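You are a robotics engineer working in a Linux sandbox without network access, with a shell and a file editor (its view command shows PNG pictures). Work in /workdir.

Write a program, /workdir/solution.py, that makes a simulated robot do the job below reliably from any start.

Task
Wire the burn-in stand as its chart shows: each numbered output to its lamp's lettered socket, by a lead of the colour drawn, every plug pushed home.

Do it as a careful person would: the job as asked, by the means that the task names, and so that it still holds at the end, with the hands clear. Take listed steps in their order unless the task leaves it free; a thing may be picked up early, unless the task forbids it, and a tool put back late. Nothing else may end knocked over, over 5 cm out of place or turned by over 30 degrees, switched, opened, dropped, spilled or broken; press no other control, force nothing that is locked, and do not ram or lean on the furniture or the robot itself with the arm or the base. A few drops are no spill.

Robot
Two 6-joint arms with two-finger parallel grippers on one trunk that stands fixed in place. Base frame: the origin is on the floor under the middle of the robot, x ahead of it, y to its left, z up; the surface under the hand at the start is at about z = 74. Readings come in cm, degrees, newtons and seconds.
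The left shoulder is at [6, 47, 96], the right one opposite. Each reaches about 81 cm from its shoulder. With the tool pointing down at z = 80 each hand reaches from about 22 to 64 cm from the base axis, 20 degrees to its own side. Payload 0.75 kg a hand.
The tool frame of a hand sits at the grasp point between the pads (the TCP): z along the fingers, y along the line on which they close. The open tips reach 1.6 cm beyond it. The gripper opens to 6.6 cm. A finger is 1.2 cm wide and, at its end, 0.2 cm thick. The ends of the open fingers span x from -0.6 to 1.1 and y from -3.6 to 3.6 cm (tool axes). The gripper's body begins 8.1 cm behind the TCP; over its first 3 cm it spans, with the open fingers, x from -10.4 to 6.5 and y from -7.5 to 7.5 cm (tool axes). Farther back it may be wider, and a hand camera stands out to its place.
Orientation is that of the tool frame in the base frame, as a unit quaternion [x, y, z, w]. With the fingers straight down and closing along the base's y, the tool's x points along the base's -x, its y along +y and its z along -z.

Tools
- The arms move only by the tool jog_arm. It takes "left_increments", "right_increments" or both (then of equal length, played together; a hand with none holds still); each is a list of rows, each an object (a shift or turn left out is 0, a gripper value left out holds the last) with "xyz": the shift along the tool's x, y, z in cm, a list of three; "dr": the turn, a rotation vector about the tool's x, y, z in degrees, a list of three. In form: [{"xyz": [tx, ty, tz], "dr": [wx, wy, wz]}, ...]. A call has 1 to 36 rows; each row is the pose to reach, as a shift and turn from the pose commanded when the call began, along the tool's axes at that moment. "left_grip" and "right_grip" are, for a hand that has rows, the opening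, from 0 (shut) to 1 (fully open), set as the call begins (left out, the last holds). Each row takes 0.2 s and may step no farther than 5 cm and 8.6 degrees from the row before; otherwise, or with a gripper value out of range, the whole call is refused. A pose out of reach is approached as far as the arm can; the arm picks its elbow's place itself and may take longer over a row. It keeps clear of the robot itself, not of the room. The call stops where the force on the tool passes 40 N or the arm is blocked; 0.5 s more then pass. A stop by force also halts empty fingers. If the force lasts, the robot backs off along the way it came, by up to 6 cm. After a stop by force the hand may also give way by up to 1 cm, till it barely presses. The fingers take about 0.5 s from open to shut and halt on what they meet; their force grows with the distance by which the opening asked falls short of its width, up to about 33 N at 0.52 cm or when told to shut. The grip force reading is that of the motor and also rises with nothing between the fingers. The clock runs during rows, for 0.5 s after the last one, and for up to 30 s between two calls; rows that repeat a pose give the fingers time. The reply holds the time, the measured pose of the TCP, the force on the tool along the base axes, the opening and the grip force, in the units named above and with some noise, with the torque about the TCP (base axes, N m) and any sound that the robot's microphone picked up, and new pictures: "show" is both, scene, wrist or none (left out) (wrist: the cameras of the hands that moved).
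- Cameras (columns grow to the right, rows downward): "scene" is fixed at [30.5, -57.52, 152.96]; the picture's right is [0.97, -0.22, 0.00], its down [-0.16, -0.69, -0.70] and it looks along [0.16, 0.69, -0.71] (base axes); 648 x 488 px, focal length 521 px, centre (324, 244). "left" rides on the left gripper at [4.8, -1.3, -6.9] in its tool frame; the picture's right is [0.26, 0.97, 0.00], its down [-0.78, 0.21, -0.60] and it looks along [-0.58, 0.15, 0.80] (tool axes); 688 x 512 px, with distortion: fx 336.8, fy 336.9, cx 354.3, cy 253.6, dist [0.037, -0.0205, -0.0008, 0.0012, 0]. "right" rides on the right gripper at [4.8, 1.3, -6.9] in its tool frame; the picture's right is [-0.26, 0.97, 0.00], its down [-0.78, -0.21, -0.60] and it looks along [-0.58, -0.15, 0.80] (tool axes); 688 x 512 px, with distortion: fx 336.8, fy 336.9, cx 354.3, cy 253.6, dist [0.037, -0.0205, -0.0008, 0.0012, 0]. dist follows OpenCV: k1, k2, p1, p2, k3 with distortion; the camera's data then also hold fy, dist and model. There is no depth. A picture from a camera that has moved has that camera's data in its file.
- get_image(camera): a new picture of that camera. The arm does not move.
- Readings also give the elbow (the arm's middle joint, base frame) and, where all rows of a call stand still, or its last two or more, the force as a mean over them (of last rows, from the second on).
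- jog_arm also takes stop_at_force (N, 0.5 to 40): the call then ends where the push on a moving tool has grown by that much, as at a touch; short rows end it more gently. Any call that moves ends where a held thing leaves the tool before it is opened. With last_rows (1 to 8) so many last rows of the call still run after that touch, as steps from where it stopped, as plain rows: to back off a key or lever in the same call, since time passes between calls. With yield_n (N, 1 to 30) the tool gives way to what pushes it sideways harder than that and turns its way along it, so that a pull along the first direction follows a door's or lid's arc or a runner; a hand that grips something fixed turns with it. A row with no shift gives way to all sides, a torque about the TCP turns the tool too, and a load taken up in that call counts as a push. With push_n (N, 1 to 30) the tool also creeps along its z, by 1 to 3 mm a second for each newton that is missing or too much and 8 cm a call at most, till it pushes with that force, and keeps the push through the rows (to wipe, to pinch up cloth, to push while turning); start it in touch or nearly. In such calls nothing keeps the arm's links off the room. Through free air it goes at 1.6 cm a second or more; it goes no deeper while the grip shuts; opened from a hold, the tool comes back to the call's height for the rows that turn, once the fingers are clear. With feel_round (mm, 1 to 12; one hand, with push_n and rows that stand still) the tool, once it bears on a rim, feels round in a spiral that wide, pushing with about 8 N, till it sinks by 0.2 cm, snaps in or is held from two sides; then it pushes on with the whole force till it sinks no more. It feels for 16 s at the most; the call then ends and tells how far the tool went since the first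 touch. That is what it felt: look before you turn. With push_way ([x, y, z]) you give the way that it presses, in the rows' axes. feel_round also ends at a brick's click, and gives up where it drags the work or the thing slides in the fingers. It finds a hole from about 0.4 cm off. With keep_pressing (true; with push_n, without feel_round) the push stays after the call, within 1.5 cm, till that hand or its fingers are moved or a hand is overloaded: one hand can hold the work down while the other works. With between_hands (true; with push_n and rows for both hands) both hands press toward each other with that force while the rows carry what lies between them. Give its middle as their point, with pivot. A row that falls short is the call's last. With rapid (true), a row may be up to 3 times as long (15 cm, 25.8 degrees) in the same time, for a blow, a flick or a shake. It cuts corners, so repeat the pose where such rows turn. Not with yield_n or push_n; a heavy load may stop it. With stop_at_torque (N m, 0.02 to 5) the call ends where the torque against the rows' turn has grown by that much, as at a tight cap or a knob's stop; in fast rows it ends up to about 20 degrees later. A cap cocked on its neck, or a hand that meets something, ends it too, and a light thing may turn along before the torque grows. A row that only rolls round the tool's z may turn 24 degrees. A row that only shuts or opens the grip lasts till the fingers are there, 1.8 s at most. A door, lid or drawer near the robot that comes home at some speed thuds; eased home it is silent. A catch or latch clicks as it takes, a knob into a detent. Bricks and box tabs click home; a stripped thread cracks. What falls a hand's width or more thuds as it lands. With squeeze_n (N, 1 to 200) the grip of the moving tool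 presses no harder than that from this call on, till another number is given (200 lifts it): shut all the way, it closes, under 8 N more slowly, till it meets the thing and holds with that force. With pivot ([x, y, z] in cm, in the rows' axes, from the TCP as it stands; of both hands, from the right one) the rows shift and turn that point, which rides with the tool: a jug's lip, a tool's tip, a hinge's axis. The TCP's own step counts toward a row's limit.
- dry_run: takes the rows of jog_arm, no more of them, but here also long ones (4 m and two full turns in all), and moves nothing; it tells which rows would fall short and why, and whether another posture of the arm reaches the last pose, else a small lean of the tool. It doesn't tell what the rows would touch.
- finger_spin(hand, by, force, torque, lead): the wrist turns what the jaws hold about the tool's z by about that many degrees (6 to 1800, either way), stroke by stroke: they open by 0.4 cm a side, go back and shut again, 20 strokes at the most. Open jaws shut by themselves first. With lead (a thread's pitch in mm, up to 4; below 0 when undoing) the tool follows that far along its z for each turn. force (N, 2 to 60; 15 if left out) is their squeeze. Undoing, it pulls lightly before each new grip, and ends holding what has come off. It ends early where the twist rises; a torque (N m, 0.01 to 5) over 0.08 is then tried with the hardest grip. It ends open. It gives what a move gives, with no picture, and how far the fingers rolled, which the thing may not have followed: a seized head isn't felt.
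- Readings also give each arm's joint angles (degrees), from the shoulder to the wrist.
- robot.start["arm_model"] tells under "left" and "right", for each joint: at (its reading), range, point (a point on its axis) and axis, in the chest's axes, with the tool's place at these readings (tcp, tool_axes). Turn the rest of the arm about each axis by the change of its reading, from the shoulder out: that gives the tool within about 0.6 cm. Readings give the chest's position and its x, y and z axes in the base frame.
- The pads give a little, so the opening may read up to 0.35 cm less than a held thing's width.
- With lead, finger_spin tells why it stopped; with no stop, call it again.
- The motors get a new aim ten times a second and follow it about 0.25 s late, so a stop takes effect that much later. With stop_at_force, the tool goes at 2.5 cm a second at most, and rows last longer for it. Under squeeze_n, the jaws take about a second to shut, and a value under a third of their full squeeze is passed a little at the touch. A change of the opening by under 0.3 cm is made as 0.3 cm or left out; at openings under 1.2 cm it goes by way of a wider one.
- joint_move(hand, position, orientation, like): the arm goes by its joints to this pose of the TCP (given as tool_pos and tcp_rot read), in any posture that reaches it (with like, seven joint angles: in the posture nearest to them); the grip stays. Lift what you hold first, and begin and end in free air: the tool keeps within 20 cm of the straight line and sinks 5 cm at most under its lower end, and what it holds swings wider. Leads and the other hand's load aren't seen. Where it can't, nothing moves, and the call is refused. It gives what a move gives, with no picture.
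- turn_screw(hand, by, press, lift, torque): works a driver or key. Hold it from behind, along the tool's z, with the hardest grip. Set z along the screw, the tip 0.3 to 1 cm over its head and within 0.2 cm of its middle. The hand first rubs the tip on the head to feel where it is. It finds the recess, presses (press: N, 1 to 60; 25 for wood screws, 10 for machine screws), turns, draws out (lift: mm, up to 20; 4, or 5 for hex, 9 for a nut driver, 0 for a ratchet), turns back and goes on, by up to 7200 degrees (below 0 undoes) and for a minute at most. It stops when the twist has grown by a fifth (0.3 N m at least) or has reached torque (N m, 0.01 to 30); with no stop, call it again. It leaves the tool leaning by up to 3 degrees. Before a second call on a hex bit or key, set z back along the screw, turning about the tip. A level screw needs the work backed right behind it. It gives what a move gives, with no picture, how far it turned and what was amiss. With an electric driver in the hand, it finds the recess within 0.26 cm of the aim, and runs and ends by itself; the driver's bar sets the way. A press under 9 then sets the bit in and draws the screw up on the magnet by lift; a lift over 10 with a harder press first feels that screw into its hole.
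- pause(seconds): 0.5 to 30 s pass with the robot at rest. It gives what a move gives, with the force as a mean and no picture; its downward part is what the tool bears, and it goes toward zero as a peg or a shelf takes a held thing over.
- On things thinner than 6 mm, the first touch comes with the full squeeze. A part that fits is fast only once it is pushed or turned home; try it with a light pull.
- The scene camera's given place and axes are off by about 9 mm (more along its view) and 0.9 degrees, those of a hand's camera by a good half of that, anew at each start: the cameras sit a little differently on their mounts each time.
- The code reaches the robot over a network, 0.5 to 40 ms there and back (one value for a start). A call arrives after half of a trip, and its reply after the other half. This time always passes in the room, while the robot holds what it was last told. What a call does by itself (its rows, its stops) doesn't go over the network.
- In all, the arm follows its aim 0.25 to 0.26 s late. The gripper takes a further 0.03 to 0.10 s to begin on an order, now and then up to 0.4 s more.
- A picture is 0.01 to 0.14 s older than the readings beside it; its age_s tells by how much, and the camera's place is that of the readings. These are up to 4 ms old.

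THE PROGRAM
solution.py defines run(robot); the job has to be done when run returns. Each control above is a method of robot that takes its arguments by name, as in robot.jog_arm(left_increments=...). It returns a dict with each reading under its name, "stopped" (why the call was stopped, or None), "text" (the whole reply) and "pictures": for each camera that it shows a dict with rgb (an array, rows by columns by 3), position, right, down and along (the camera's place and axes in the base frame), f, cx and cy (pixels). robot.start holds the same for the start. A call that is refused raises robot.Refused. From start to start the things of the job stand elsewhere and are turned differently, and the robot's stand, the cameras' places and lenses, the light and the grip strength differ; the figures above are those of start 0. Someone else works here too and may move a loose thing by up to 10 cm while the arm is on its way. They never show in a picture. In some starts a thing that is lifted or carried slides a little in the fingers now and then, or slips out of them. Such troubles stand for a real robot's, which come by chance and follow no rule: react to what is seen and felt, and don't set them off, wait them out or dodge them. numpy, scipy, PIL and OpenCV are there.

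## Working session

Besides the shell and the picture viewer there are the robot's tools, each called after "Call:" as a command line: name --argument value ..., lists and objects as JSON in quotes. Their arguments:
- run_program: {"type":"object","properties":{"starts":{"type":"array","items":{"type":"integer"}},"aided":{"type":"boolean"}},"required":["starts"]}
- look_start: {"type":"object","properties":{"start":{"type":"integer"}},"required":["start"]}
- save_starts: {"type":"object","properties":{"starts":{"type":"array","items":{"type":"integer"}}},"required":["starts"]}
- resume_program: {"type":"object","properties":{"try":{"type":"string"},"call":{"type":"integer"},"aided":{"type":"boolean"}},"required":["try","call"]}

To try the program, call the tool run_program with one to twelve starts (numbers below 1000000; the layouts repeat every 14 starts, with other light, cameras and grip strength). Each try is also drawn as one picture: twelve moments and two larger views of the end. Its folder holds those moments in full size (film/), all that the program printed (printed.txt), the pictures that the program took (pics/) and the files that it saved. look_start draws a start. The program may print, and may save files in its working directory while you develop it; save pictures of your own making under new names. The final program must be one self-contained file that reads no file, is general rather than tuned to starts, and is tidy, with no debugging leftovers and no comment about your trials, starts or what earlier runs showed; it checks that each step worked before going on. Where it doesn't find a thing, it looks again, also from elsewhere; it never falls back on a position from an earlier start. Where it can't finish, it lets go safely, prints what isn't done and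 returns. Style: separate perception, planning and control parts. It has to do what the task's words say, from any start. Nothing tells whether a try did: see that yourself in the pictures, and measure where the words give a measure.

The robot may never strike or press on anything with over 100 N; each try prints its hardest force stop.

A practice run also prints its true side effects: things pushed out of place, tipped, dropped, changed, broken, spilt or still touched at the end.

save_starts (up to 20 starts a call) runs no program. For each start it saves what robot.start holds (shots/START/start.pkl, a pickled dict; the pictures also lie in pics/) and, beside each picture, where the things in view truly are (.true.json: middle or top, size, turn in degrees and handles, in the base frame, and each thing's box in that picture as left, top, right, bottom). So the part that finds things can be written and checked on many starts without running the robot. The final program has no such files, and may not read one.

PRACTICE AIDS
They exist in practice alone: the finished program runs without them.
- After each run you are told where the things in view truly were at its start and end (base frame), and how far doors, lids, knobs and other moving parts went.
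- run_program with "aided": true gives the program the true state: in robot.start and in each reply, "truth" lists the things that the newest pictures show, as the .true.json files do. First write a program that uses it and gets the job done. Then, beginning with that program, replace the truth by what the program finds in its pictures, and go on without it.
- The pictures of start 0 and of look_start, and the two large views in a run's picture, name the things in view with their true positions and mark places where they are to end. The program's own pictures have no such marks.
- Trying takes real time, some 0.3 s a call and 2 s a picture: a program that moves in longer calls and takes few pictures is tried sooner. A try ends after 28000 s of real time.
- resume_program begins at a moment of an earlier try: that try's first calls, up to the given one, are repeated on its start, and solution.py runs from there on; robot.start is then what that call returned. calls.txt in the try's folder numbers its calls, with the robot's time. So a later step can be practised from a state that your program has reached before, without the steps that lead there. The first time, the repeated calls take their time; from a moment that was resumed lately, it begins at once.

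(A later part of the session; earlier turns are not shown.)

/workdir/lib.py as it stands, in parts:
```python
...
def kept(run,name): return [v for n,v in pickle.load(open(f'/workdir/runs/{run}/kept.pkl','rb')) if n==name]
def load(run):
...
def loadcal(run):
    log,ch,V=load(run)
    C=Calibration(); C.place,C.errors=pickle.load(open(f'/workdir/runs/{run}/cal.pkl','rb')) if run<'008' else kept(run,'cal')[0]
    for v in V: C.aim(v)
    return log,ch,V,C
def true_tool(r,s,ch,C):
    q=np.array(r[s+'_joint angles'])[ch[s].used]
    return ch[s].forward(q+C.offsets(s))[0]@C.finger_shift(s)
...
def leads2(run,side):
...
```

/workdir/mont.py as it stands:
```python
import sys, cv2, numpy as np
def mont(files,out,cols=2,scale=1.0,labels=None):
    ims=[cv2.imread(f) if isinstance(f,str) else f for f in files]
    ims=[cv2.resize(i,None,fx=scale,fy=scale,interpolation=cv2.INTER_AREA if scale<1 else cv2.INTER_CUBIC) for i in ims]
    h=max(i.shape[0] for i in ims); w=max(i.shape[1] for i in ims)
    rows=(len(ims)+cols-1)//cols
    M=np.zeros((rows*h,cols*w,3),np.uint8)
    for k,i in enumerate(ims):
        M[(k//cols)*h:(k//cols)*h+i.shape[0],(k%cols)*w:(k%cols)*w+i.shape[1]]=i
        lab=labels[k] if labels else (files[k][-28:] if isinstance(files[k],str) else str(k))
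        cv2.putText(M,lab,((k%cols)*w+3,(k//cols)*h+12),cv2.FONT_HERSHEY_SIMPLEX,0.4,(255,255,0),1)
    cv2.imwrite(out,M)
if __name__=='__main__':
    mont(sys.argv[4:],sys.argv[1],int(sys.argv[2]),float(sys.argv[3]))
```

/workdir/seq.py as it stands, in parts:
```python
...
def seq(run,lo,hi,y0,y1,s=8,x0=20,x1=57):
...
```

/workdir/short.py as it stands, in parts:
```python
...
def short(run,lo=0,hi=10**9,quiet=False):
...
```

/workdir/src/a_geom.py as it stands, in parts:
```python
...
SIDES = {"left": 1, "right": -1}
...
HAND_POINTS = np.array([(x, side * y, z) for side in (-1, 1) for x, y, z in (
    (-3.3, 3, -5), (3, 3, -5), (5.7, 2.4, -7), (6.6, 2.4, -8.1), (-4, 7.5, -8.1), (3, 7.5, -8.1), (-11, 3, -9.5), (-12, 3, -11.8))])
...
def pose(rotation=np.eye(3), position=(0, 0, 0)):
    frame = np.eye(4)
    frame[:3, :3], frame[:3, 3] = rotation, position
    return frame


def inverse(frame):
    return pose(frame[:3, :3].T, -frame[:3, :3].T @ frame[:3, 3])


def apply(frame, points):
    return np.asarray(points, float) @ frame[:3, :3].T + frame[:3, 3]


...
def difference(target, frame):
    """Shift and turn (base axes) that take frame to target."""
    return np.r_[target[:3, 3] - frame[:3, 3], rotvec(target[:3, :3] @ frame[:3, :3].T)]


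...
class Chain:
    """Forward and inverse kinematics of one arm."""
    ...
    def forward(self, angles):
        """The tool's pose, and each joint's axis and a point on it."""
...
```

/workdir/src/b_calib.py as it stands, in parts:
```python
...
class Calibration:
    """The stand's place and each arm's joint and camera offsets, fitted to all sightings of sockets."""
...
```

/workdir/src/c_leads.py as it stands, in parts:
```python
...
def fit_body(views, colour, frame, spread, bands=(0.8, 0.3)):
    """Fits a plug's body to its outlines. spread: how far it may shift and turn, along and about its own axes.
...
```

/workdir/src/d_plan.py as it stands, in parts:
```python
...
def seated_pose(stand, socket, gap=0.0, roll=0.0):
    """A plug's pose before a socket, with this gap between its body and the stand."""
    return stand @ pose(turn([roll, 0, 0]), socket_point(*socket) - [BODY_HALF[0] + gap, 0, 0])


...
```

View /workdir/tmp/m.png

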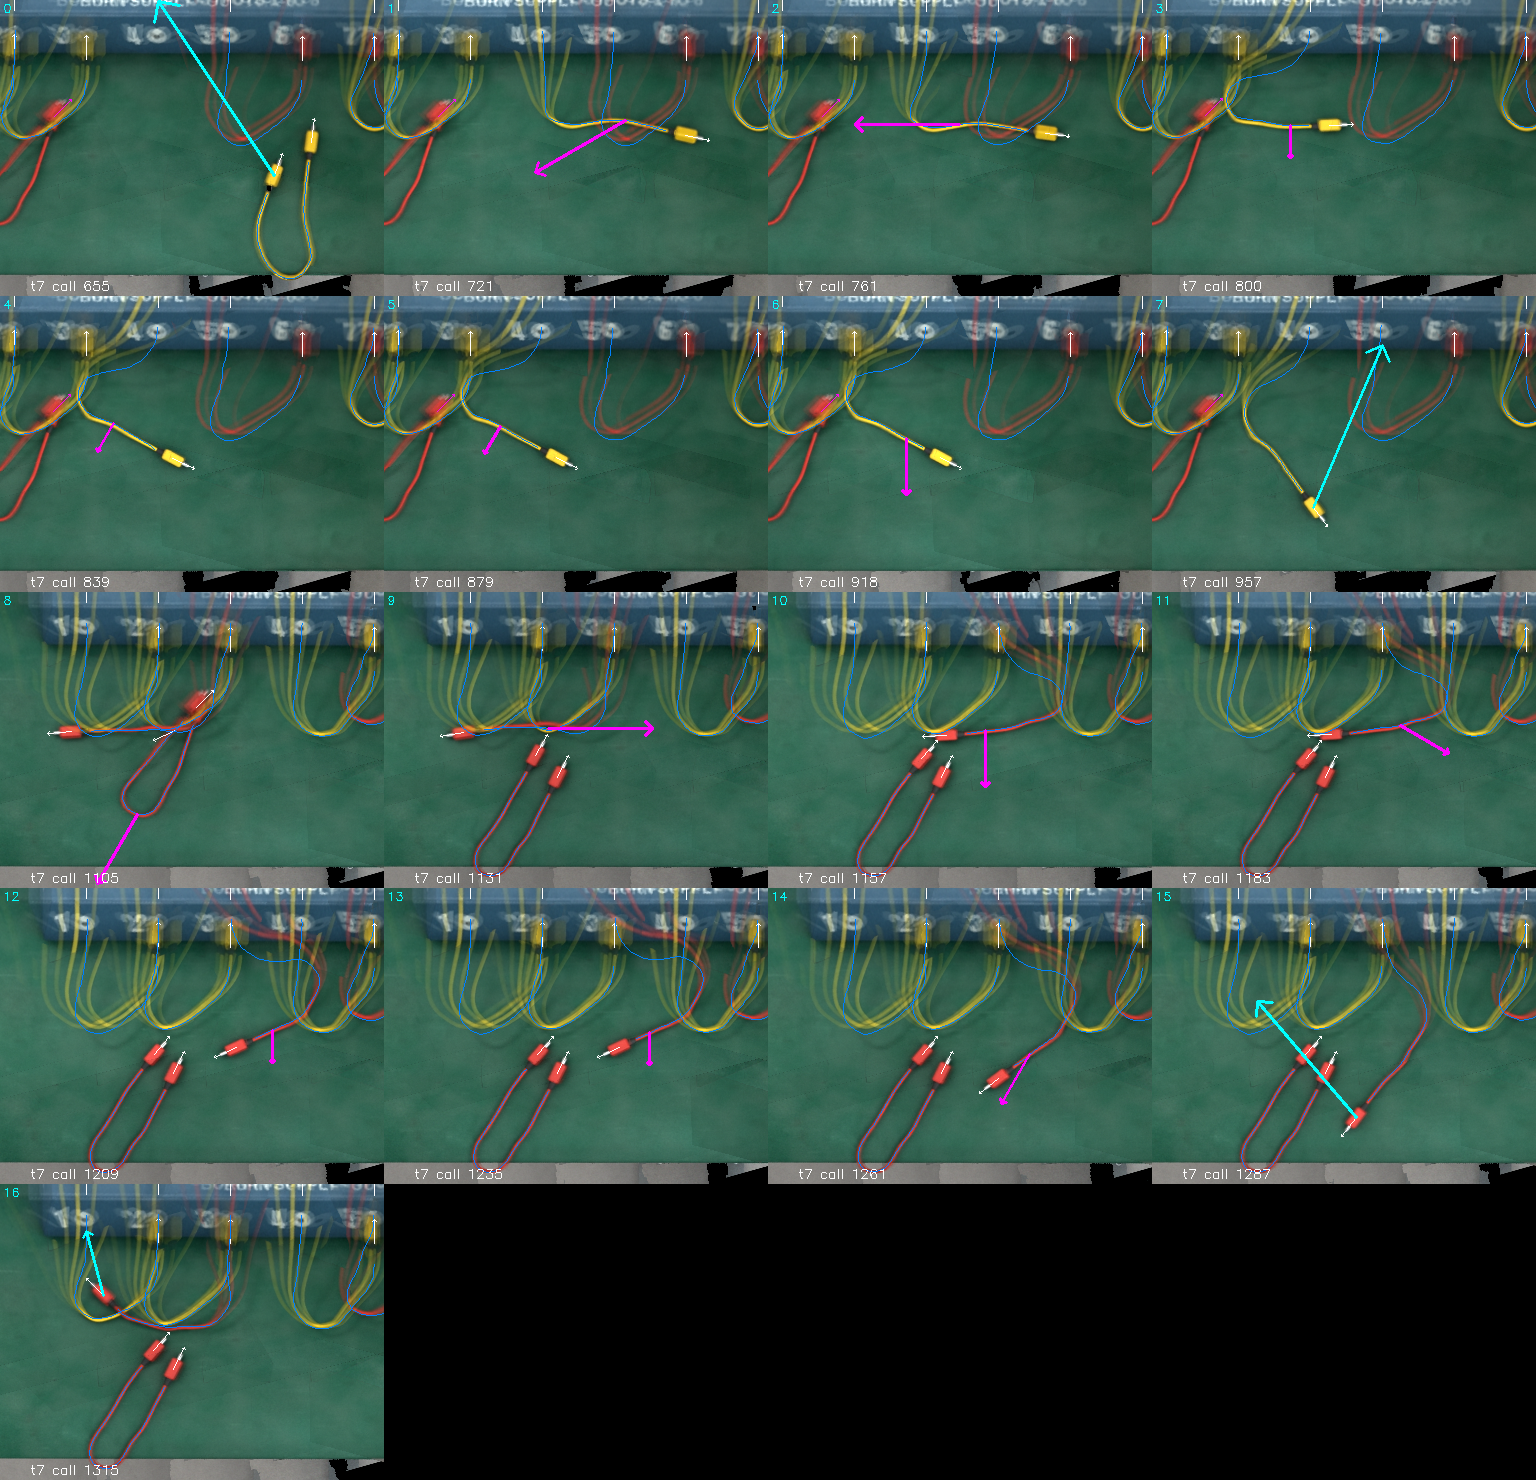

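```bash
cd /workdir && cat > an19.py <<'EOF'
exec(open('lib.py').read())
for run,side,calls in (('011_start7','right',list(range(1421,1426))+list(range(1442,1447))+list(range(1464,1469))),('011_start5','right',range(399,404))):
    log=pickle.load(open(f'runs/{run}/log.pkl','rb')); C=Calibration(); C.place,C.errors=kept(run,'cal')[0]
    ch={s:Chain(log[0][2]['arm_model'][s],pose(np.eye(3),[0,0,96])) for s in SIDES}
    D={i:(qr,q) for i,qr,q,tau,r in leads2(run,side)}
    for i in calls:
        n,kw,r=log[i]
        if i not in D: continue
        T=true_tool(r,side,ch,C); H=apply(T,HAND_POINTS); k=H[:,0].argmax()
        print(i,T[:3,3].round(1),np.array(r[side+'_wrist_force']),np.array(r[side+'_wrist_torque']),D[i][0].round(),(D[i][1]-D[i][0]).round(1),H[k].round(1))
EOF
python3 an19.py; grep -E 'call 39[0-9]$' runs/011_start5/notes.txt | grep MOVE | cut -c1-200
```

```text
1421 [38.6 -5.8 78.8] [-0.4 -0.1  1.6] [-0.04  0.07  0.02] [ 60.  61.  47. -20.  91. 127.] [-0.4 -0.7 -2.7 -0.8  1.4 -0.4] [45.4 -2.2 87.7]
1422 [38.9 -6.6 77.3] [1.5 4.8 2.2] [-0.01 -0.01 -0.01] [ 57.  56.  58. -16.  79. 125.] [-1.1 -2.1 -1.8 -0.5  1.  -0.4] [46.1 -3.8 86.2]
1423 [39.7 -6.4 77.1] [-0.1  0.1  6. ] [ 0.06 -0.06  0.04] [ 57.  56.  57. -16.  78. 125.] [-1.  -0.3 -2.1 -0.   1.4  0. ] [46.7 -3.9 86.2]
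1424 [39.7 -6.3 77.2] [-0.4  0.7  5.6] [ 0.04 -0.04  0.04] [ 57.  56.  57. -16.  78. 125.] [-0.9 -0.4 -2.1 -0.   1.3  0. ] [46.8 -3.9 86.2]
1425 [38.3 -6.7 89. ] [ 0.3  0.6 -0.9] [ 0.06 -0.04 -0.01] [ 57.  45.  55. -15.  92. 122.] [ 0.1 -2.3 -3.3 -0.4  1.5 -0.5] [45.5 -4.1 97.9]
1442 [38.9 -4.8 88.1] [-3.  -6.1 -0.3] [0.04 0.01 0.03] [ 58.  56.  37. -15. 103. 126.] [ 0.2  0.2 -5.3 -0.7  2.2  0.2] [46.4 -2.9 97. ]
1443 [38.8 -5.6 78.9] [-0.6 -0.2  0.5] [-0.07  0.06  0.03] [ 58.  60.  46. -15.  90. 130.] [-0.4 -0.4 -3.2 -0.9  1.5  0.1] [46.3 -3.5 87.7]
1444 [38.6 -6.1 77.2] [-1.2  4.1  7.5] [ 0.   -0.04 -0.05] [ 56.  55.  59. -10.  76. 128.] [-1.7 -1.1 -2.1 -0.5  1.  -0.4] [46.3 -4.9 85.9]
1445 [38.6 -5.6 77.2] [-8.1 -3.4 12.9] [ 0.08 -0.1   0.01] [ 60.  64.  44. -21.  92. 130.] [-1.6  0.4 -3.  -1.   0.8 -0.7] [45.4 -2.2 86.1]
1446 [38.7 -5.6 77.1] [-7.3 -2.8 13. ] [ 0.03 -0.06  0.01] [ 60.  64.  43. -21.  92. 130.] [-1.6  0.4 -2.9 -0.9  0.8 -0.7] [45.4 -2.1 86.1]
1464 [39.2 -4.6 88.2] [-2.8 -5.   0. ] [0.02 0.02 0.07] [ 58.  55.  38. -14. 101. 124.] [ 0.   0.  -4.9 -0.7  2.   0. ] [46.7 -2.6 97. ]
1465 [39.7 -5.7 79. ] [-1.5 -2.3  1.8] [-0.04 -0.02  0.03] [ 57.  60.  47. -15.  88. 127.] [-0.4 -0.9 -2.5 -0.7  1.3  0.3] [47.2 -3.4 87.7]
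1466 [39.3 -6.  77.3] [-0.5  3.4  7.8] [ 0.04 -0.05 -0.01] [ 55.  56.  57. -11.  77. 125.] [-1.5 -1.2 -1.6 -0.6  0.6 -0.3] [47.  -4.4 86. ]
1467 [39.4 -5.8 77.3] [-7.  -5.2  9.8] [ 0.05 -0.03 -0.01] [ 60.  65.  43. -23.  92. 128.] [-1.3  0.7 -4.1 -0.9  1.4 -1. ] [45.9 -2.  86.2]
1468 [39.4 -5.8 77.2] [-6.4 -4.4 10.9] [-0.01 -0.01 -0.06] [ 60.  65.  43. -23.  92. 128.] [-1.3  0.6 -4.  -0.9  1.3 -1. ] [45.9 -1.9 86.2]
399 [ 49.3 -33.4  80.4] [-2.4  0.   1.5] [-0.01 -0.03 -0.02] [ 27.  24. 120. -78.  20. 107.] [-0.4 -0.4 -0.8 -0.3 -0.2  0.1] [ 53.  -31.   94.6]
400 [ 51.  -33.9  77.6] [-3.2 -0.9  2.2] [ 0.06 -0.02  0.06] [ 24.  30. 113. -57.  18.  84.] [-0.3 -0.4 -0.7 -0.  -0.4 -0.4] [ 56.3 -31.8  91.3]
401 [ 51.2 -34.2  76.9] [-2.9 -2.4  2.9] [ 0.1  -0.02 -0.06] [ 23.  31. 113. -58.  17.  84.] [ 0.2 -0.3 -0.7  0.4 -0.3 -0.9] [ 56.5 -32.1  90.6]
402 [ 51.3 -34.3  76.6] [-3.9 -6.2  6.7] [ 0.37 -0.06  0.1 ] [ 23.  32. 113. -60.  17.  87.] [ 0.9 -0.  -0.6  0.8 -0.4 -1.2] [ 56.6 -32.3  90.3]
403 [ 51.2 -34.4  76.5] [-4.2 -5.5  7.7] [ 0.38 -0.1   0.1 ] [ 23.  32. 113. -60.  17.  87.] [ 1.  -0.1 -0.6  0.8 -0.4 -1.2] [ 56.6 -32.3  90.2]
MOVE (6, 7, 0) r [ 51.17 -33.84  74.53] -9 -> (0, 6) right hold [  0. -28.   0.] roll 0 grip 0 cost 0.0 down [-0. -3.] call 398
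```

```bash
cd /workdir && cat > an19.py <<'EOF'
exec(open('lib.py').read())
run,side='011_start7','right'
log=pickle.load(open(f'runs/{run}/log.pkl','rb'))
ch=Chain(log[0][2]['arm_model'][side],pose(np.eye(3),[0,0,96]))
last=None
for i,qr,q,tau,r in leads2(run,side):
    T=ch.forward(qr)[0]
    if T[2,3]>102 and abs(T[1,3]+38)<2 or log[i][0]=='joint_move':
        d=difference(ch.forward(q)[0],T)
        if last is None or np.abs(d-last).max()>0.25: print(i,log[i][0],d,(q-qr).round(1)); last=d
EOF
python3 an19.py | head -40
```

```text
1 joint_move [-0.15 -0.14  1.67  1.77 -1.15 -0.18] [ 0.2 -1.8 -0.2 -0.3 -0.1  0.4]
2 jog_arm [-0.19 -0.21  0.54  0.65 -0.89 -0.14] [-0.5 -1.3 -0.   0.3  0.2 -0.4]
29 jog_arm [ 0.18  0.17  1.02  0.47 -1.56  0.12] [ 0.3 -0.7 -1.4 -0.2  0.5  0.2]
65 jog_arm [ 0.07  0.13  0.73  0.32 -1.41  0.02] [ 0.4 -0.8 -0.8 -0.2  0.1  0.4]
146 jog_arm [ 0.32  0.13  0.89  0.55 -1.61  0.13] [ 0.1 -0.5 -1.3 -0.1  0.1 -0.1]
227 jog_arm [ 0.25  0.12  0.63  0.41 -1.38 -0.  ] [ 0.2 -0.5 -0.8 -0.2 -0.1  0.2]
379 jog_arm [ 0.25  0.23  0.92  0.53 -1.54 -0.13] [ 0.4 -0.5 -1.3 -0.1  0.2  0.5]
418 joint_move [ 0.33  0.21  2.53  2.59 -1.45  0.21] [-0.3 -2.1 -1.   0.3  0.2 -0.5]
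425 jog_arm [-0.03  0.06  0.56  0.17 -0.91 -0.15] [ 0.3 -0.7 -0.5 -0.2  0.3  0.5]
469 jog_arm [ 0.18  0.18  0.91  0.53 -1.82  0.09] [ 0.4 -0.9 -1.1 -0.2  0.   0.3]
568 jog_arm [-0.06  0.06  0.36  0.32 -0.78  0.04] [ 0.2 -0.7 -0.2  0.  -0.   0.1]
608 jog_arm [-0.06 -0.01  0.27  0.39 -0.57 -0.25] [-0.1 -0.6 -0.   0.1 -0.   0.2]
753 jog_arm [-0.1   0.04  0.56  0.31 -0.45  0.01] [ 0.1 -0.6 -0.6  0.1  0.7  0.1]
792 jog_arm [-0.04  0.16  0.48  0.6  -0.68 -0.04] [ 0.1 -0.6 -0.5  0.3  0.2  0.2]
871 jog_arm [ 0.1   0.03  0.64  0.59 -0.67 -0.38] [-0.3 -0.5 -0.9  0.3  0.5  0.1]
910 jog_arm [ 0.03  0.    0.72  0.86 -0.71 -0.47] [-0.5 -0.7 -0.8  0.5  0.5 -0. ]
1131 jog_arm [ 0.4   0.25  1.24  0.75 -1.73 -0.24] [ 0.2 -0.5 -2.   0.   0.6  0.4]
1157 jog_arm [ 0.24  0.34  1.2   1.07 -1.86 -0.19] [ 0.3 -0.9 -1.6  0.3  0.3  0.5]
1183 jog_arm [ 0.3   0.54  1.41  1.14 -2.31 -0.19] [ 0.8 -0.9 -2.   0.2  0.3  1. ]
1235 jog_arm [ 0.36  0.35  1.45  1.37 -2.8  -0.21] [ 0.3 -1.3 -1.7  0.2 -0.1  0.5]
1287 jog_arm [ 0.38  0.3   1.56  1.25 -2.53 -0.12] [ 0.2 -1.1 -2.1  0.2  0.4  0.3]
1315 jog_arm [ 0.25  0.34  1.63  1.39 -2.78 -0.31] [ 0.3 -1.5 -1.9  0.2  0.3  0.7]
1383 jog_arm [ 0.2   0.24  1.34  1.27 -2.42 -0.11] [ 0.1 -1.4 -1.5  0.3  0.1  0.2]
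1432 jog_arm [ 0.33  0.37  1.55  1.47 -2.73 -0.31] [ 0.2 -1.4 -1.9  0.3  0.1  0.6]
1476 jog_arm [ 0.08  0.35  1.46  1.36 -2.41  0.03] [ 0.4 -1.6 -1.6  0.3  0.4  0.4]
1510 jog_arm [ 0.12  0.59  1.63  1.43 -2.73 -0.21] [ 1.  -1.5 -1.9  0.3  0.3  1.2]
```

```bash
cd /workdir && cat > depth.py <<'EOF'
import pickle,sys,glob,numpy as np
def final(run):
    log=pickle.load(open(f'/workdir/runs/{run}/log.pkl','rb')); T={}
    for n,kw,r in log[-16:]:
        for t in r.get('truth',[]):
            if 'plug' in t['name']: T[tuple(np.round(np.array(t['centre'])/2))]=t
    return log,T
if __name__=='__main__':
  for run in sorted(glob.glob(f'/workdir/runs/{sys.argv[1]}_*')):
    run=run.split('/')[-1]; log,T=final(run)
    C=sorted([t['centre'] for t in T.values()],key=lambda c:(c[2]>80,-c[1]))
    print(run,len(C),' '.join('%.2f'%c[0] for c in C))
  print(list(T.values())[0]); print({t['name'] for n,kw,r in log for t in r.get('truth',[])})
EOF
python3 depth.py 011; ls runs/011_start6; grep -B6 -A1 'push on' runs/011_start6/notes.txt | sed -n 9,17p | cut -c1-120
```

```text
011_start0 10 49.20 49.20 49.20 49.20 49.20 55.20 55.20 55.20 55.20 55.20
011_start1 11 49.10 49.10 49.10 49.20 49.10 55.10 55.10 55.10 55.10 55.10 55.10
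011_start2 12 35.00 35.00 49.20 49.20 49.20 49.20 49.20 55.10 55.20 55.20 55.20 55.20
011_start3 10 49.20 49.20 49.20 49.20 49.20 55.20 55.20 55.20 55.20 55.20
011_start4 10 42.30 44.00 41.90 42.80 37.60 36.20 44.20 45.60 41.10 41.30
011_start5 13 49.20 49.20 49.20 49.20 49.20 49.20 49.20 55.10 55.20 55.20 55.20 55.20 55.20
011_start6 10 49.20 49.10 49.20 49.20 49.10 55.00 55.10 55.20 55.20 55.10
011_start7 11 49.20 49.20 49.10 49.20 36.20 49.20 55.10 55.20 55.20 55.10 55.20
{'name': 'red plug', 'centre': [36.2, 0.3, 74.6], 'size': [1.3, 1.3, 4.6], 'yaw': 11.0, 'tilt': 90, 'foot_top_z': [74.0, 75.3]}
{'red plug', 'yellow lead', 'red lead', 'yellow plug'}
calls.txt
film
film.png
kept.pkl
log.pkl
notes.txt
pics
printed.txt
solution.py
--
 held [-0.01  0.02  0.02 -0.93  0.04  0.48] 0.91 2.5 1.19 tips [-0.45 -0.26  0.48  0.23] gap 0.82
 near [-1.35 -0.09  0.  ] [-0.3  -0.57 -0.7  -0.42 -0.11  0.21] None
 push 2 [-0.72  0.12  0.03] [-4.81  1.85  0.18]  call 86
 push 7 [-0.44  0.14  0.02] [-8.54  1.36  0.82]  call 87
 push 13 [-0.3   0.15  0.03] [-14.37   2.56   1.06]  call 88
 push 19 [0.14 0.14 0.02] [-14.67   0.3   -2.45] snap call 89
 push on [0.15 0.15 0.01] [-18.39   1.85  -1.43] 
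survey 109 14 seated 2 of 2 loose  r32 r29 r8 r4 y-0 y-4 r-11 r-15c y-21c y-25 y-32 y-37c r-41c r-44 [] t 263.1
```

```bash
cd /workdir && cat > an20.py <<'EOF'
import pickle,numpy as np,glob
for run in ('011_start6','011_start2','011_start7','011_start5'):
    log=pickle.load(open(f'/workdir/runs/{run}/log.pkl','rb')); H={}
    for i,(n,kw,r) in enumerate(log):
        for t in r.get('truth',[]):
            c=t['centre']
            if 'plug' in t['name'] and (abs(c[0]-55)<.6 and abs(c[2]-82.8)<.3 or abs(c[0]-49)<.6 and abs(c[2]-77)<.3):
                h=H.setdefault((c[2]>80,round((c[1]-(6.25 if run[-1]!='6' else -8.75)+31.5)/9)),[])
                if not h or h[-1][1]!=c[0]: h.append((i,c[0]))
    print(run,{(int(k[0]),7-k[1]):v for k,v in H.items() if len(v)>1 or v[0][1]%1<.15})
EOF
python3 an20.py;  grep -B12 'survey 109' runs/011_start6/notes.txt | head -3 | cut -c1-150
```

```text
011_start6 {(0, 1): [(51, 48.6), (52, 48.8), (53, 49.2), (154, 49.1)], (1, 0): [(87, 54.6), (88, 54.7), (89, 55.1), (153, 55.0)], (1, 2): [(124, 54.7), (125, 55.2)], (0, 0): [(213, 48.5), (214, 48.7), (215, 49.2)], (1, 1): [(249, 54.6), (250, 54.7), (251, 55.1)], (0, 2): [(285, 48.5), (286, 48.7), (287, 49.2)], (0, 7): [(627, 48.5), (628, 48.7), (629, 49.0), (630, 49.1)], (1, 6): [(708, 54.6), (709, 54.7), (710, 54.8), (711, 55.1)], (0, 3): [(825, 48.5), (826, 48.7), (827, 49.2)], (1, 5): [(861, 54.5), (862, 54.7), (863, 55.1), (864, 55.2)]}
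011_start2 {(1, 0): [(52, 54.6), (53, 54.8), (54, 55.1), (55, 55.2), (126, 55.1), (222, 55.2), (225, 55.1)], (0, 1): [(170, 48.6), (171, 48.7), (172, 49.2)], (0, 0): [(219, 48.5), (220, 48.7), (221, 49.1), (222, 49.2)], (1, 2): [(268, 54.5), (269, 54.7), (270, 55.2)], (0, 2): [(457, 48.5), (458, 48.7), (459, 49.1), (460, 49.2)], (1, 1): [(545, 54.5), (546, 54.7), (547, 55.1), (548, 55.2)], (0, 7): [(640, 48.5), (641, 48.6), (642, 48.8), (643, 49.2)], (1, 6): [(691, 54.6), (692, 54.7), (693, 55.2)], (0, 3): [(745, 48.5), (746, 48.7), (747, 49.2)]}
011_start7 {(0, 7): [(53, 48.7), (54, 49.2)], (1, 6): [(97, 54.7), (98, 54.8), (99, 55.2)], (0, 1): [(204, 48.5), (205, 48.7), (206, 48.8), (207, 49.2)], (1, 0): [(250, 54.6), (251, 54.7), (252, 54.8), (253, 54.9), (314, 54.5), (315, 54.7), (316, 54.8), (317, 54.9), (318, 55.0), (325, 54.6), (326, 54.7), (327, 54.8), (328, 55.1)], (0, 5): [(380, 49.2), (734, 48.8)], (1, 4): [(470, 55.2), (733, 55.1)], (1, 1): [(492, 54.7), (495, 54.8), (503, 54.6), (504, 54.7), (505, 55.1), (506, 55.2)], (0, 2): [(540, 48.5), (541, 48.7), (542, 49.1)], (1, 2): [(1069, 54.5), (1070, 54.7), (1071, 55.2)], (0, 0): [(1333, 48.6), (1334, 48.7), (1335, 49.1), (1336, 49.2)], (0, 3): [(1398, 48.6), (1399, 48.8), (1400, 49.2)]}
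011_start5 {(0, 1): [(51, 48.5), (52, 48.6), (53, 48.7), (54, 49.2)], (1, 0): [(89, 54.6), (90, 54.8), (91, 55.2), (93, 55.1)], (1, 2): [(126, 54.6), (127, 54.7), (128, 55.2)], (0, 0): [(163, 48.5), (164, 48.7), (165, 49.0), (166, 49.2)], (1, 1): [(212, 54.5), (213, 54.6), (214, 54.7), (215, 55.2)], (0, 2): [(262, 48.5), (263, 48.7), (264, 49.0), (265, 49.2)], (0, 7): [(313, 48.6), (314, 48.7), (315, 49.2)], (1, 6): [(362, 54.5), (363, 54.7), (364, 55.2)], (0, 5): [(681, 48.5), (682, 48.7), (683, 49.2)], (1, 4): [(731, 54.5), (732, 54.6), (733, 55.2)], (0, 3): [(900, 48.5), (901, 48.6), (902, 48.8), (903, 49.2)], (1, 5): [(1018, 54.5), (1019, 54.7), (1020, 55.2)], (0, 6): [(1182, 48.5), (1183, 48.7), (1184, 48.8), (1185, 49.2)]}
 down 0.5 [ 0.06 -0.   -0.37 -0.02 -0.24 -0.05] [-1.7  1.8  1. ]
 down 0.2 [ 0.   -0.01 -0.19  0.08  0.02 -0.34] [-1.6  1.9  1. ]
 down 0 [-0.07 -0.   -0.01  0.07  0.05 -0.12] [-1.   1.   1.1]
```

```bash
cd /workdir
cat > an21.py <<'EOF'
exec(open('lib.py').read())
run=sys.argv[1]
log,ch,V,C=loadcal(run); out={}
recs=[r for r in kept(run,'survey') if r[1]==14]
for call,n,plugs in recs[::int(sys.argv[2])]+recs[-1:]:
    S=[v for v in V if v.call<call][-n:]
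    for c,F,q,sock,cord,doubt in plugs:
        if sock is None: continue
        home=seated_pose(C.stand,sock)
        fr,m,a=fit_body(S,c,home,[0.5,0.15,0.15,20,3,3])
        fr2,m,a=fit_body(S,c,home,[0.5,0.05,0.05,20,1,1])
        out.setdefault(sock,[]).append((call,(inverse(home)@fr)[:3,3],(inverse(home)@fr2)[0,3],m,a))
    for v in S: del v.maps
print([c for c,_,_ in recs[::int(sys.argv[2])]])
for s in sorted(out): print(s,' '.join('%5.2f'%o[1][0] for o in out[s]),'|',' '.join('%5.2f'%o[2] for o in out[s][-2:]),out[s][-1][1],'%.2f %.1f'%out[s][-1][3:])
EOF
python3 an21.py 011_start7 4 & python3 an21.py 011_start6 3 > tmp/o6; wait; cat tmp/o6
```

```text
Traceback (most recent call last):
  File "/workdir/an21.py", line 13, in <module>
    for v in S: del v.maps
                    ^^^^^^
AttributeError: 'LazyView' object has no attribute 'maps'
Traceback (most recent call last):
  File "/workdir/an21.py", line 13, in <module>
    for v in S: del v.maps
                    ^^^^^^
AttributeError: 'LazyView' object has no attribute 'maps'
```

```bash
cd /workdir && sed -i "s/del v.maps/v.__dict__.pop('maps',0)/" an21.py seq.py; python3 an21.py 011_start7 4 & python3 an21.py 011_start6 3 > tmp/o6; wait; cat tmp/o6
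```

```text
[38, 191, 388, 562, 747, 904, 1091, 1209, 1315, 1441, 1536]
(0, 0) -0.14 -0.12 -0.12 | -0.12 -0.12 [-0.12 -0.05  0.01] 0.92 19.4
(0, 1) -0.26 -0.26 -0.23 -0.24 -0.26 -0.24 -0.26 -0.27 -0.24 -0.24 | -0.24 -0.24 [-0.24 -0.03  0.16] 0.86 17.0
(0, 2) -0.19 -0.17 -0.18 -0.17 -0.20 -0.20 -0.18 -0.19 -0.19 | -0.19 -0.19 [-0.19 -0.05  0.  ] 0.89 21.1
(0, 3) -0.09 -0.08 -0.08 | -0.08 -0.08 [-0.08 -0.06  0.01] 0.93 16.2
(0, 4) -0.06 -0.08 -0.06 -0.06 -0.08 -0.08 | -0.08 -0.08 [-0.08 -0.01  0.11] 0.89 16.3
(0, 5)  0.03 -0.01 -0.36 -0.29 -0.32 -0.37 -0.37 -0.36 -0.37 -0.37 | -0.36 -0.36 [-0.37  0.13  0.16] 0.84 11.9
(0, 6) -0.04 -0.05 -0.05  0.01 -0.04 -0.01 -0.04 -0.04 -0.02 -0.04 -0.04 | -0.04 -0.04 [-0.04  0.02  0.08] 0.91 15.5
(0, 7) -0.01 -0.02  0.01  0.00  0.04  0.02 -0.00 -0.01  0.02  0.02  0.02 |  0.01  0.01 [ 0.02  0.06 -0.03] 0.91 17.0
(1, 0) -0.24 -0.28 -0.32 -0.28 -0.28 -0.33 -0.30 -0.31 -0.22 -0.22 | -0.22 -0.22 [-0.22  0.03  0.11] 0.76 14.3
(1, 1) -0.37 -0.33 -0.35 -0.35 -0.34 -0.35 -0.35 -0.31 -0.31 | -0.29 -0.29 [-0.31 -0.05  0.07] 0.79 13.4
(1, 2) -0.08 -0.09 -0.09 -0.08 -0.09 -0.09 | -0.09 -0.09 [-0.09 -0.04 -0.03] 0.82 17.0
(1, 3) -0.06 -0.04 -0.06 -0.14 -0.06 -0.05 -0.01 -0.01 | -0.05 -0.05 [-0.01  0.04 -0.12] 0.79 10.2
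(1, 4) -0.23 -0.42 -0.39 -0.32 -0.42 -0.35 -0.21 -0.46 -0.46 | -0.42 -0.42 [-0.46 -0.03  0.31] 0.79 10.5
(1, 6)  0.00 -0.05 -0.07 -0.04 -0.06 -0.03 -0.06 -0.02  0.01 -0.03 -0.03 | -0.02 -0.02 [-0.03  0.06  0.03] 0.78 9.8
(1, 7)  0.05  0.04  0.11  0.05  0.13  0.04  0.03  0.01  0.11  0.05  0.05 |  0.05  0.05 [ 0.05  0.02 -0.04] 0.81 13.0
[38, 145, 235, 357, 478, 600, 731, 811, 922, 1027]
(0, 0) -0.17 -0.25 -0.20 -0.13 -0.18 -0.17 -0.18 -0.14 -0.21 | -0.14 -0.19 [-0.21 -0.    0.1 ] 0.88 14.3
(0, 1) -0.12 -0.20 -0.20 -0.20 -0.20 -0.21 -0.21 -0.23 -0.21 -0.21 | -0.21 -0.22 [-0.21  0.03  0.05] 0.88 21.5
(0, 2) -0.06 -0.06 -0.05 -0.07 -0.07 -0.07 -0.08 -0.08 | -0.08 -0.08 [-0.08  0.02 -0.01] 0.90 17.8
(0, 3) -0.05 -0.06  0.02 | -0.06  0.02 [ 0.02 -0.04 -0.07] 0.90 15.3
(0, 4) -0.04 | -0.04 [-0.04 -0.01  0.02] 0.91 18.4
(0, 5)  0.01  0.01 -0.01 -0.00 -0.02  0.02  0.01 -0.01 |  0.00 -0.01 [-0.01 -0.01 -0.05] 0.90 16.8
(0, 6)  0.00 -0.01  0.01  0.02  0.01 -0.01 |  0.01 -0.01 [-0.01 -0.1   0.  ] 0.90 23.9
(0, 7) -0.05 -0.02 -0.03 -0.02 -0.01 | -0.02 -0.02 [-0.01 -0.12  0.01] 0.90 23.2
(1, 0) -0.23 -0.43 -0.44 -0.44 -0.45 -0.42 -0.46 -0.47 -0.41 -0.46 | -0.41 -0.46 [-0.46  0.03  0.2 ] 0.85 17.5
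(1, 1) -0.24 -0.21 -0.25 -0.25 -0.23 -0.27 -0.25 -0.29 | -0.25 -0.28 [-0.29  0.01  0.12] 0.84 13.7
(1, 2) -0.14 -0.11 -0.13 -0.09 -0.05 -0.12 -0.11 -0.09 -0.09 -0.13 | -0.10 -0.14 [-0.13  0.11 -0.03] 0.86 10.2
(1, 3) -0.18 -0.07 | -0.17 -0.08 [-0.07  0.01 -0.02] 0.83 10.3
(1, 4) -0.12 -0.10 -0.09 -0.11 -0.11 -0.04 -0.09 | -0.04 -0.09 [-0.09  0.05  0.04] 0.86 12.1
(1, 5) -0.03  0.10  0.03 |  0.09  0.02 [ 0.03  0.04 -0.05] 0.86 9.9
(1, 6) -0.09 -0.08 -0.02 -0.03 -0.03 | -0.03 -0.03 [-0.03 -0.04  0.02] 0.83 17.6
(1, 7)  0.03  0.01  0.04  0.06  0.02  0.10 |  0.01  0.08 [ 0.1   0.03 -0.13] 0.87 18.5
```

```bash
cd /workdir && cat > an22.py <<'EOF'
exec(open('lib.py').read())
ok=[];bad=[]
for run in sorted(glob.glob('runs/011_*')):
    log=pickle.load(open(f'{run}/log.pkl','rb'))
    ch={s:Chain(log[0][2]['arm_model'][s],pose(np.eye(3),[0,0,96])) for s in SIDES}; skip=0
    for i,(n,kw,r) in enumerate(log):
        for s in SIDES:
            if s+'_increments' not in kw: continue
            q=np.array(r[s+'_joint angles'])[ch[s].used]; T,ax,P=ch[s].forward(q); H=apply(T,HAND_POINTS)
            row=(q[2],H[:,0].min(),P[4,0],abs(P[4,1]),P[4,2],np.linalg.norm(P[4]-P[1]),T[0,3],abs(T[1,3]),T[2,3],q[4])
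            if "robot's body" in r['text']: bad.append(row); skip=i+4
            elif i>skip: ok.append(row)
ok=np.array(ok);bad=np.array(bad)
print('elbow handx wristx wy wz dist tx ty tz q5'); print(bad.round()[np.argsort(bad[:,3])])
for c,sg in ((0,-1),(1,1),(2,1)):
    o=ok[np.argsort(sg*ok[:,c])]; _,k=np.unique((o[:,6:9]/4).round(),axis=0,return_index=True); print(c); print(o[np.sort(k)][:6].round())
EOF
python3 an22.py
```

```text
elbow handx wristx wy wz dist tx ty tz q5
[[ 84.  18.  25.   2.  96.  49.  25.   5.  76.  61.]
 [ 71.  15.  21.   3.  99.  52.  22.   6.  79.  54.]
 [118.  10.  23.  15.  96.  36.  21.  14.  76.  38.]
 [120.  17.  24.  16.  96.  35.  25.  14.  76.  26.]
 [136.  13.  21.  24.  96.  28.  21.  21.  76.  22.]
 [142.  17.  22.  27.  96.  25.  25.  27.  77.  20.]
 [138.  17.  25.  28.  96.  27.  25.  30.  76.  30.]
 [147.  11.  23.  32.  96.  23.  21.  30.  76.  24.]
 [152.  13.  21.  33.  97.  20.  22.  36.  77.  26.]
 [149.  15.  23.  33.  96.  22.  23.  36.  76.  25.]
 [150.  15.  26.  41.  96.  21.  24.  44.  77.  28.]
 [154.  16.  25.  44.  97.  19.  24.  46.  77.  24.]
 [148.  15.  28.  44.  96.  22.  25.  45.  77.  29.]]
0
[[153.  16.  26.  44.  97.  20.  24.  46.  77.  25.]
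 [152.  17.  26.  44.  96.  20.  25.  46.  76.  23.]
 [146.  24.  29.  46.  97.  23.  34.  35.  81.  33.]
 [146.  20.  28.  39.  96.  23.  29.  36.  77.  18.]
 [146.  23.  23.  32.  98.  23.  33.  27.  81.   9.]
 [145.  18.  29.  42.  96.  24.  27.  44.  77.  31.]]
1
[[136.  10.  23.  29. 110.  28.  20.  31.  90.  65.]
 [142.  11.  24.  29.  96.  25.  21.  31.  76.  33.]
 [ 71.  13.  19.   2. 110.  53.  20.   4.  90.  69.]
 [ 64.  13.  21.   4. 109.  54.  21.   0.  89.  87.]
 [ 77.  13.  26.   2. 109.  51.  24.   1.  89.  70.]
 [113.  13.  27.  15.  97.  38.  24.  14.  77.  41.]]
2
[[113.  23.  18.  14. 111.  38.  34.  14. 100.  60.]
 [113.  24.  18.  14. 111.  38.  34.  14. 100.  59.]
 [113.  24.  18.  14. 111.  38.  34.  14. 100.  59.]
 [113.  24.  18.  14. 111.  38.  34.  14. 100.  59.]
 [ 71.  13.  19.   2. 110.  53.  20.   4.  90.  69.]
 [104.  22.  20.   8. 104.  42.  33.   6.  89.  44.]]
```

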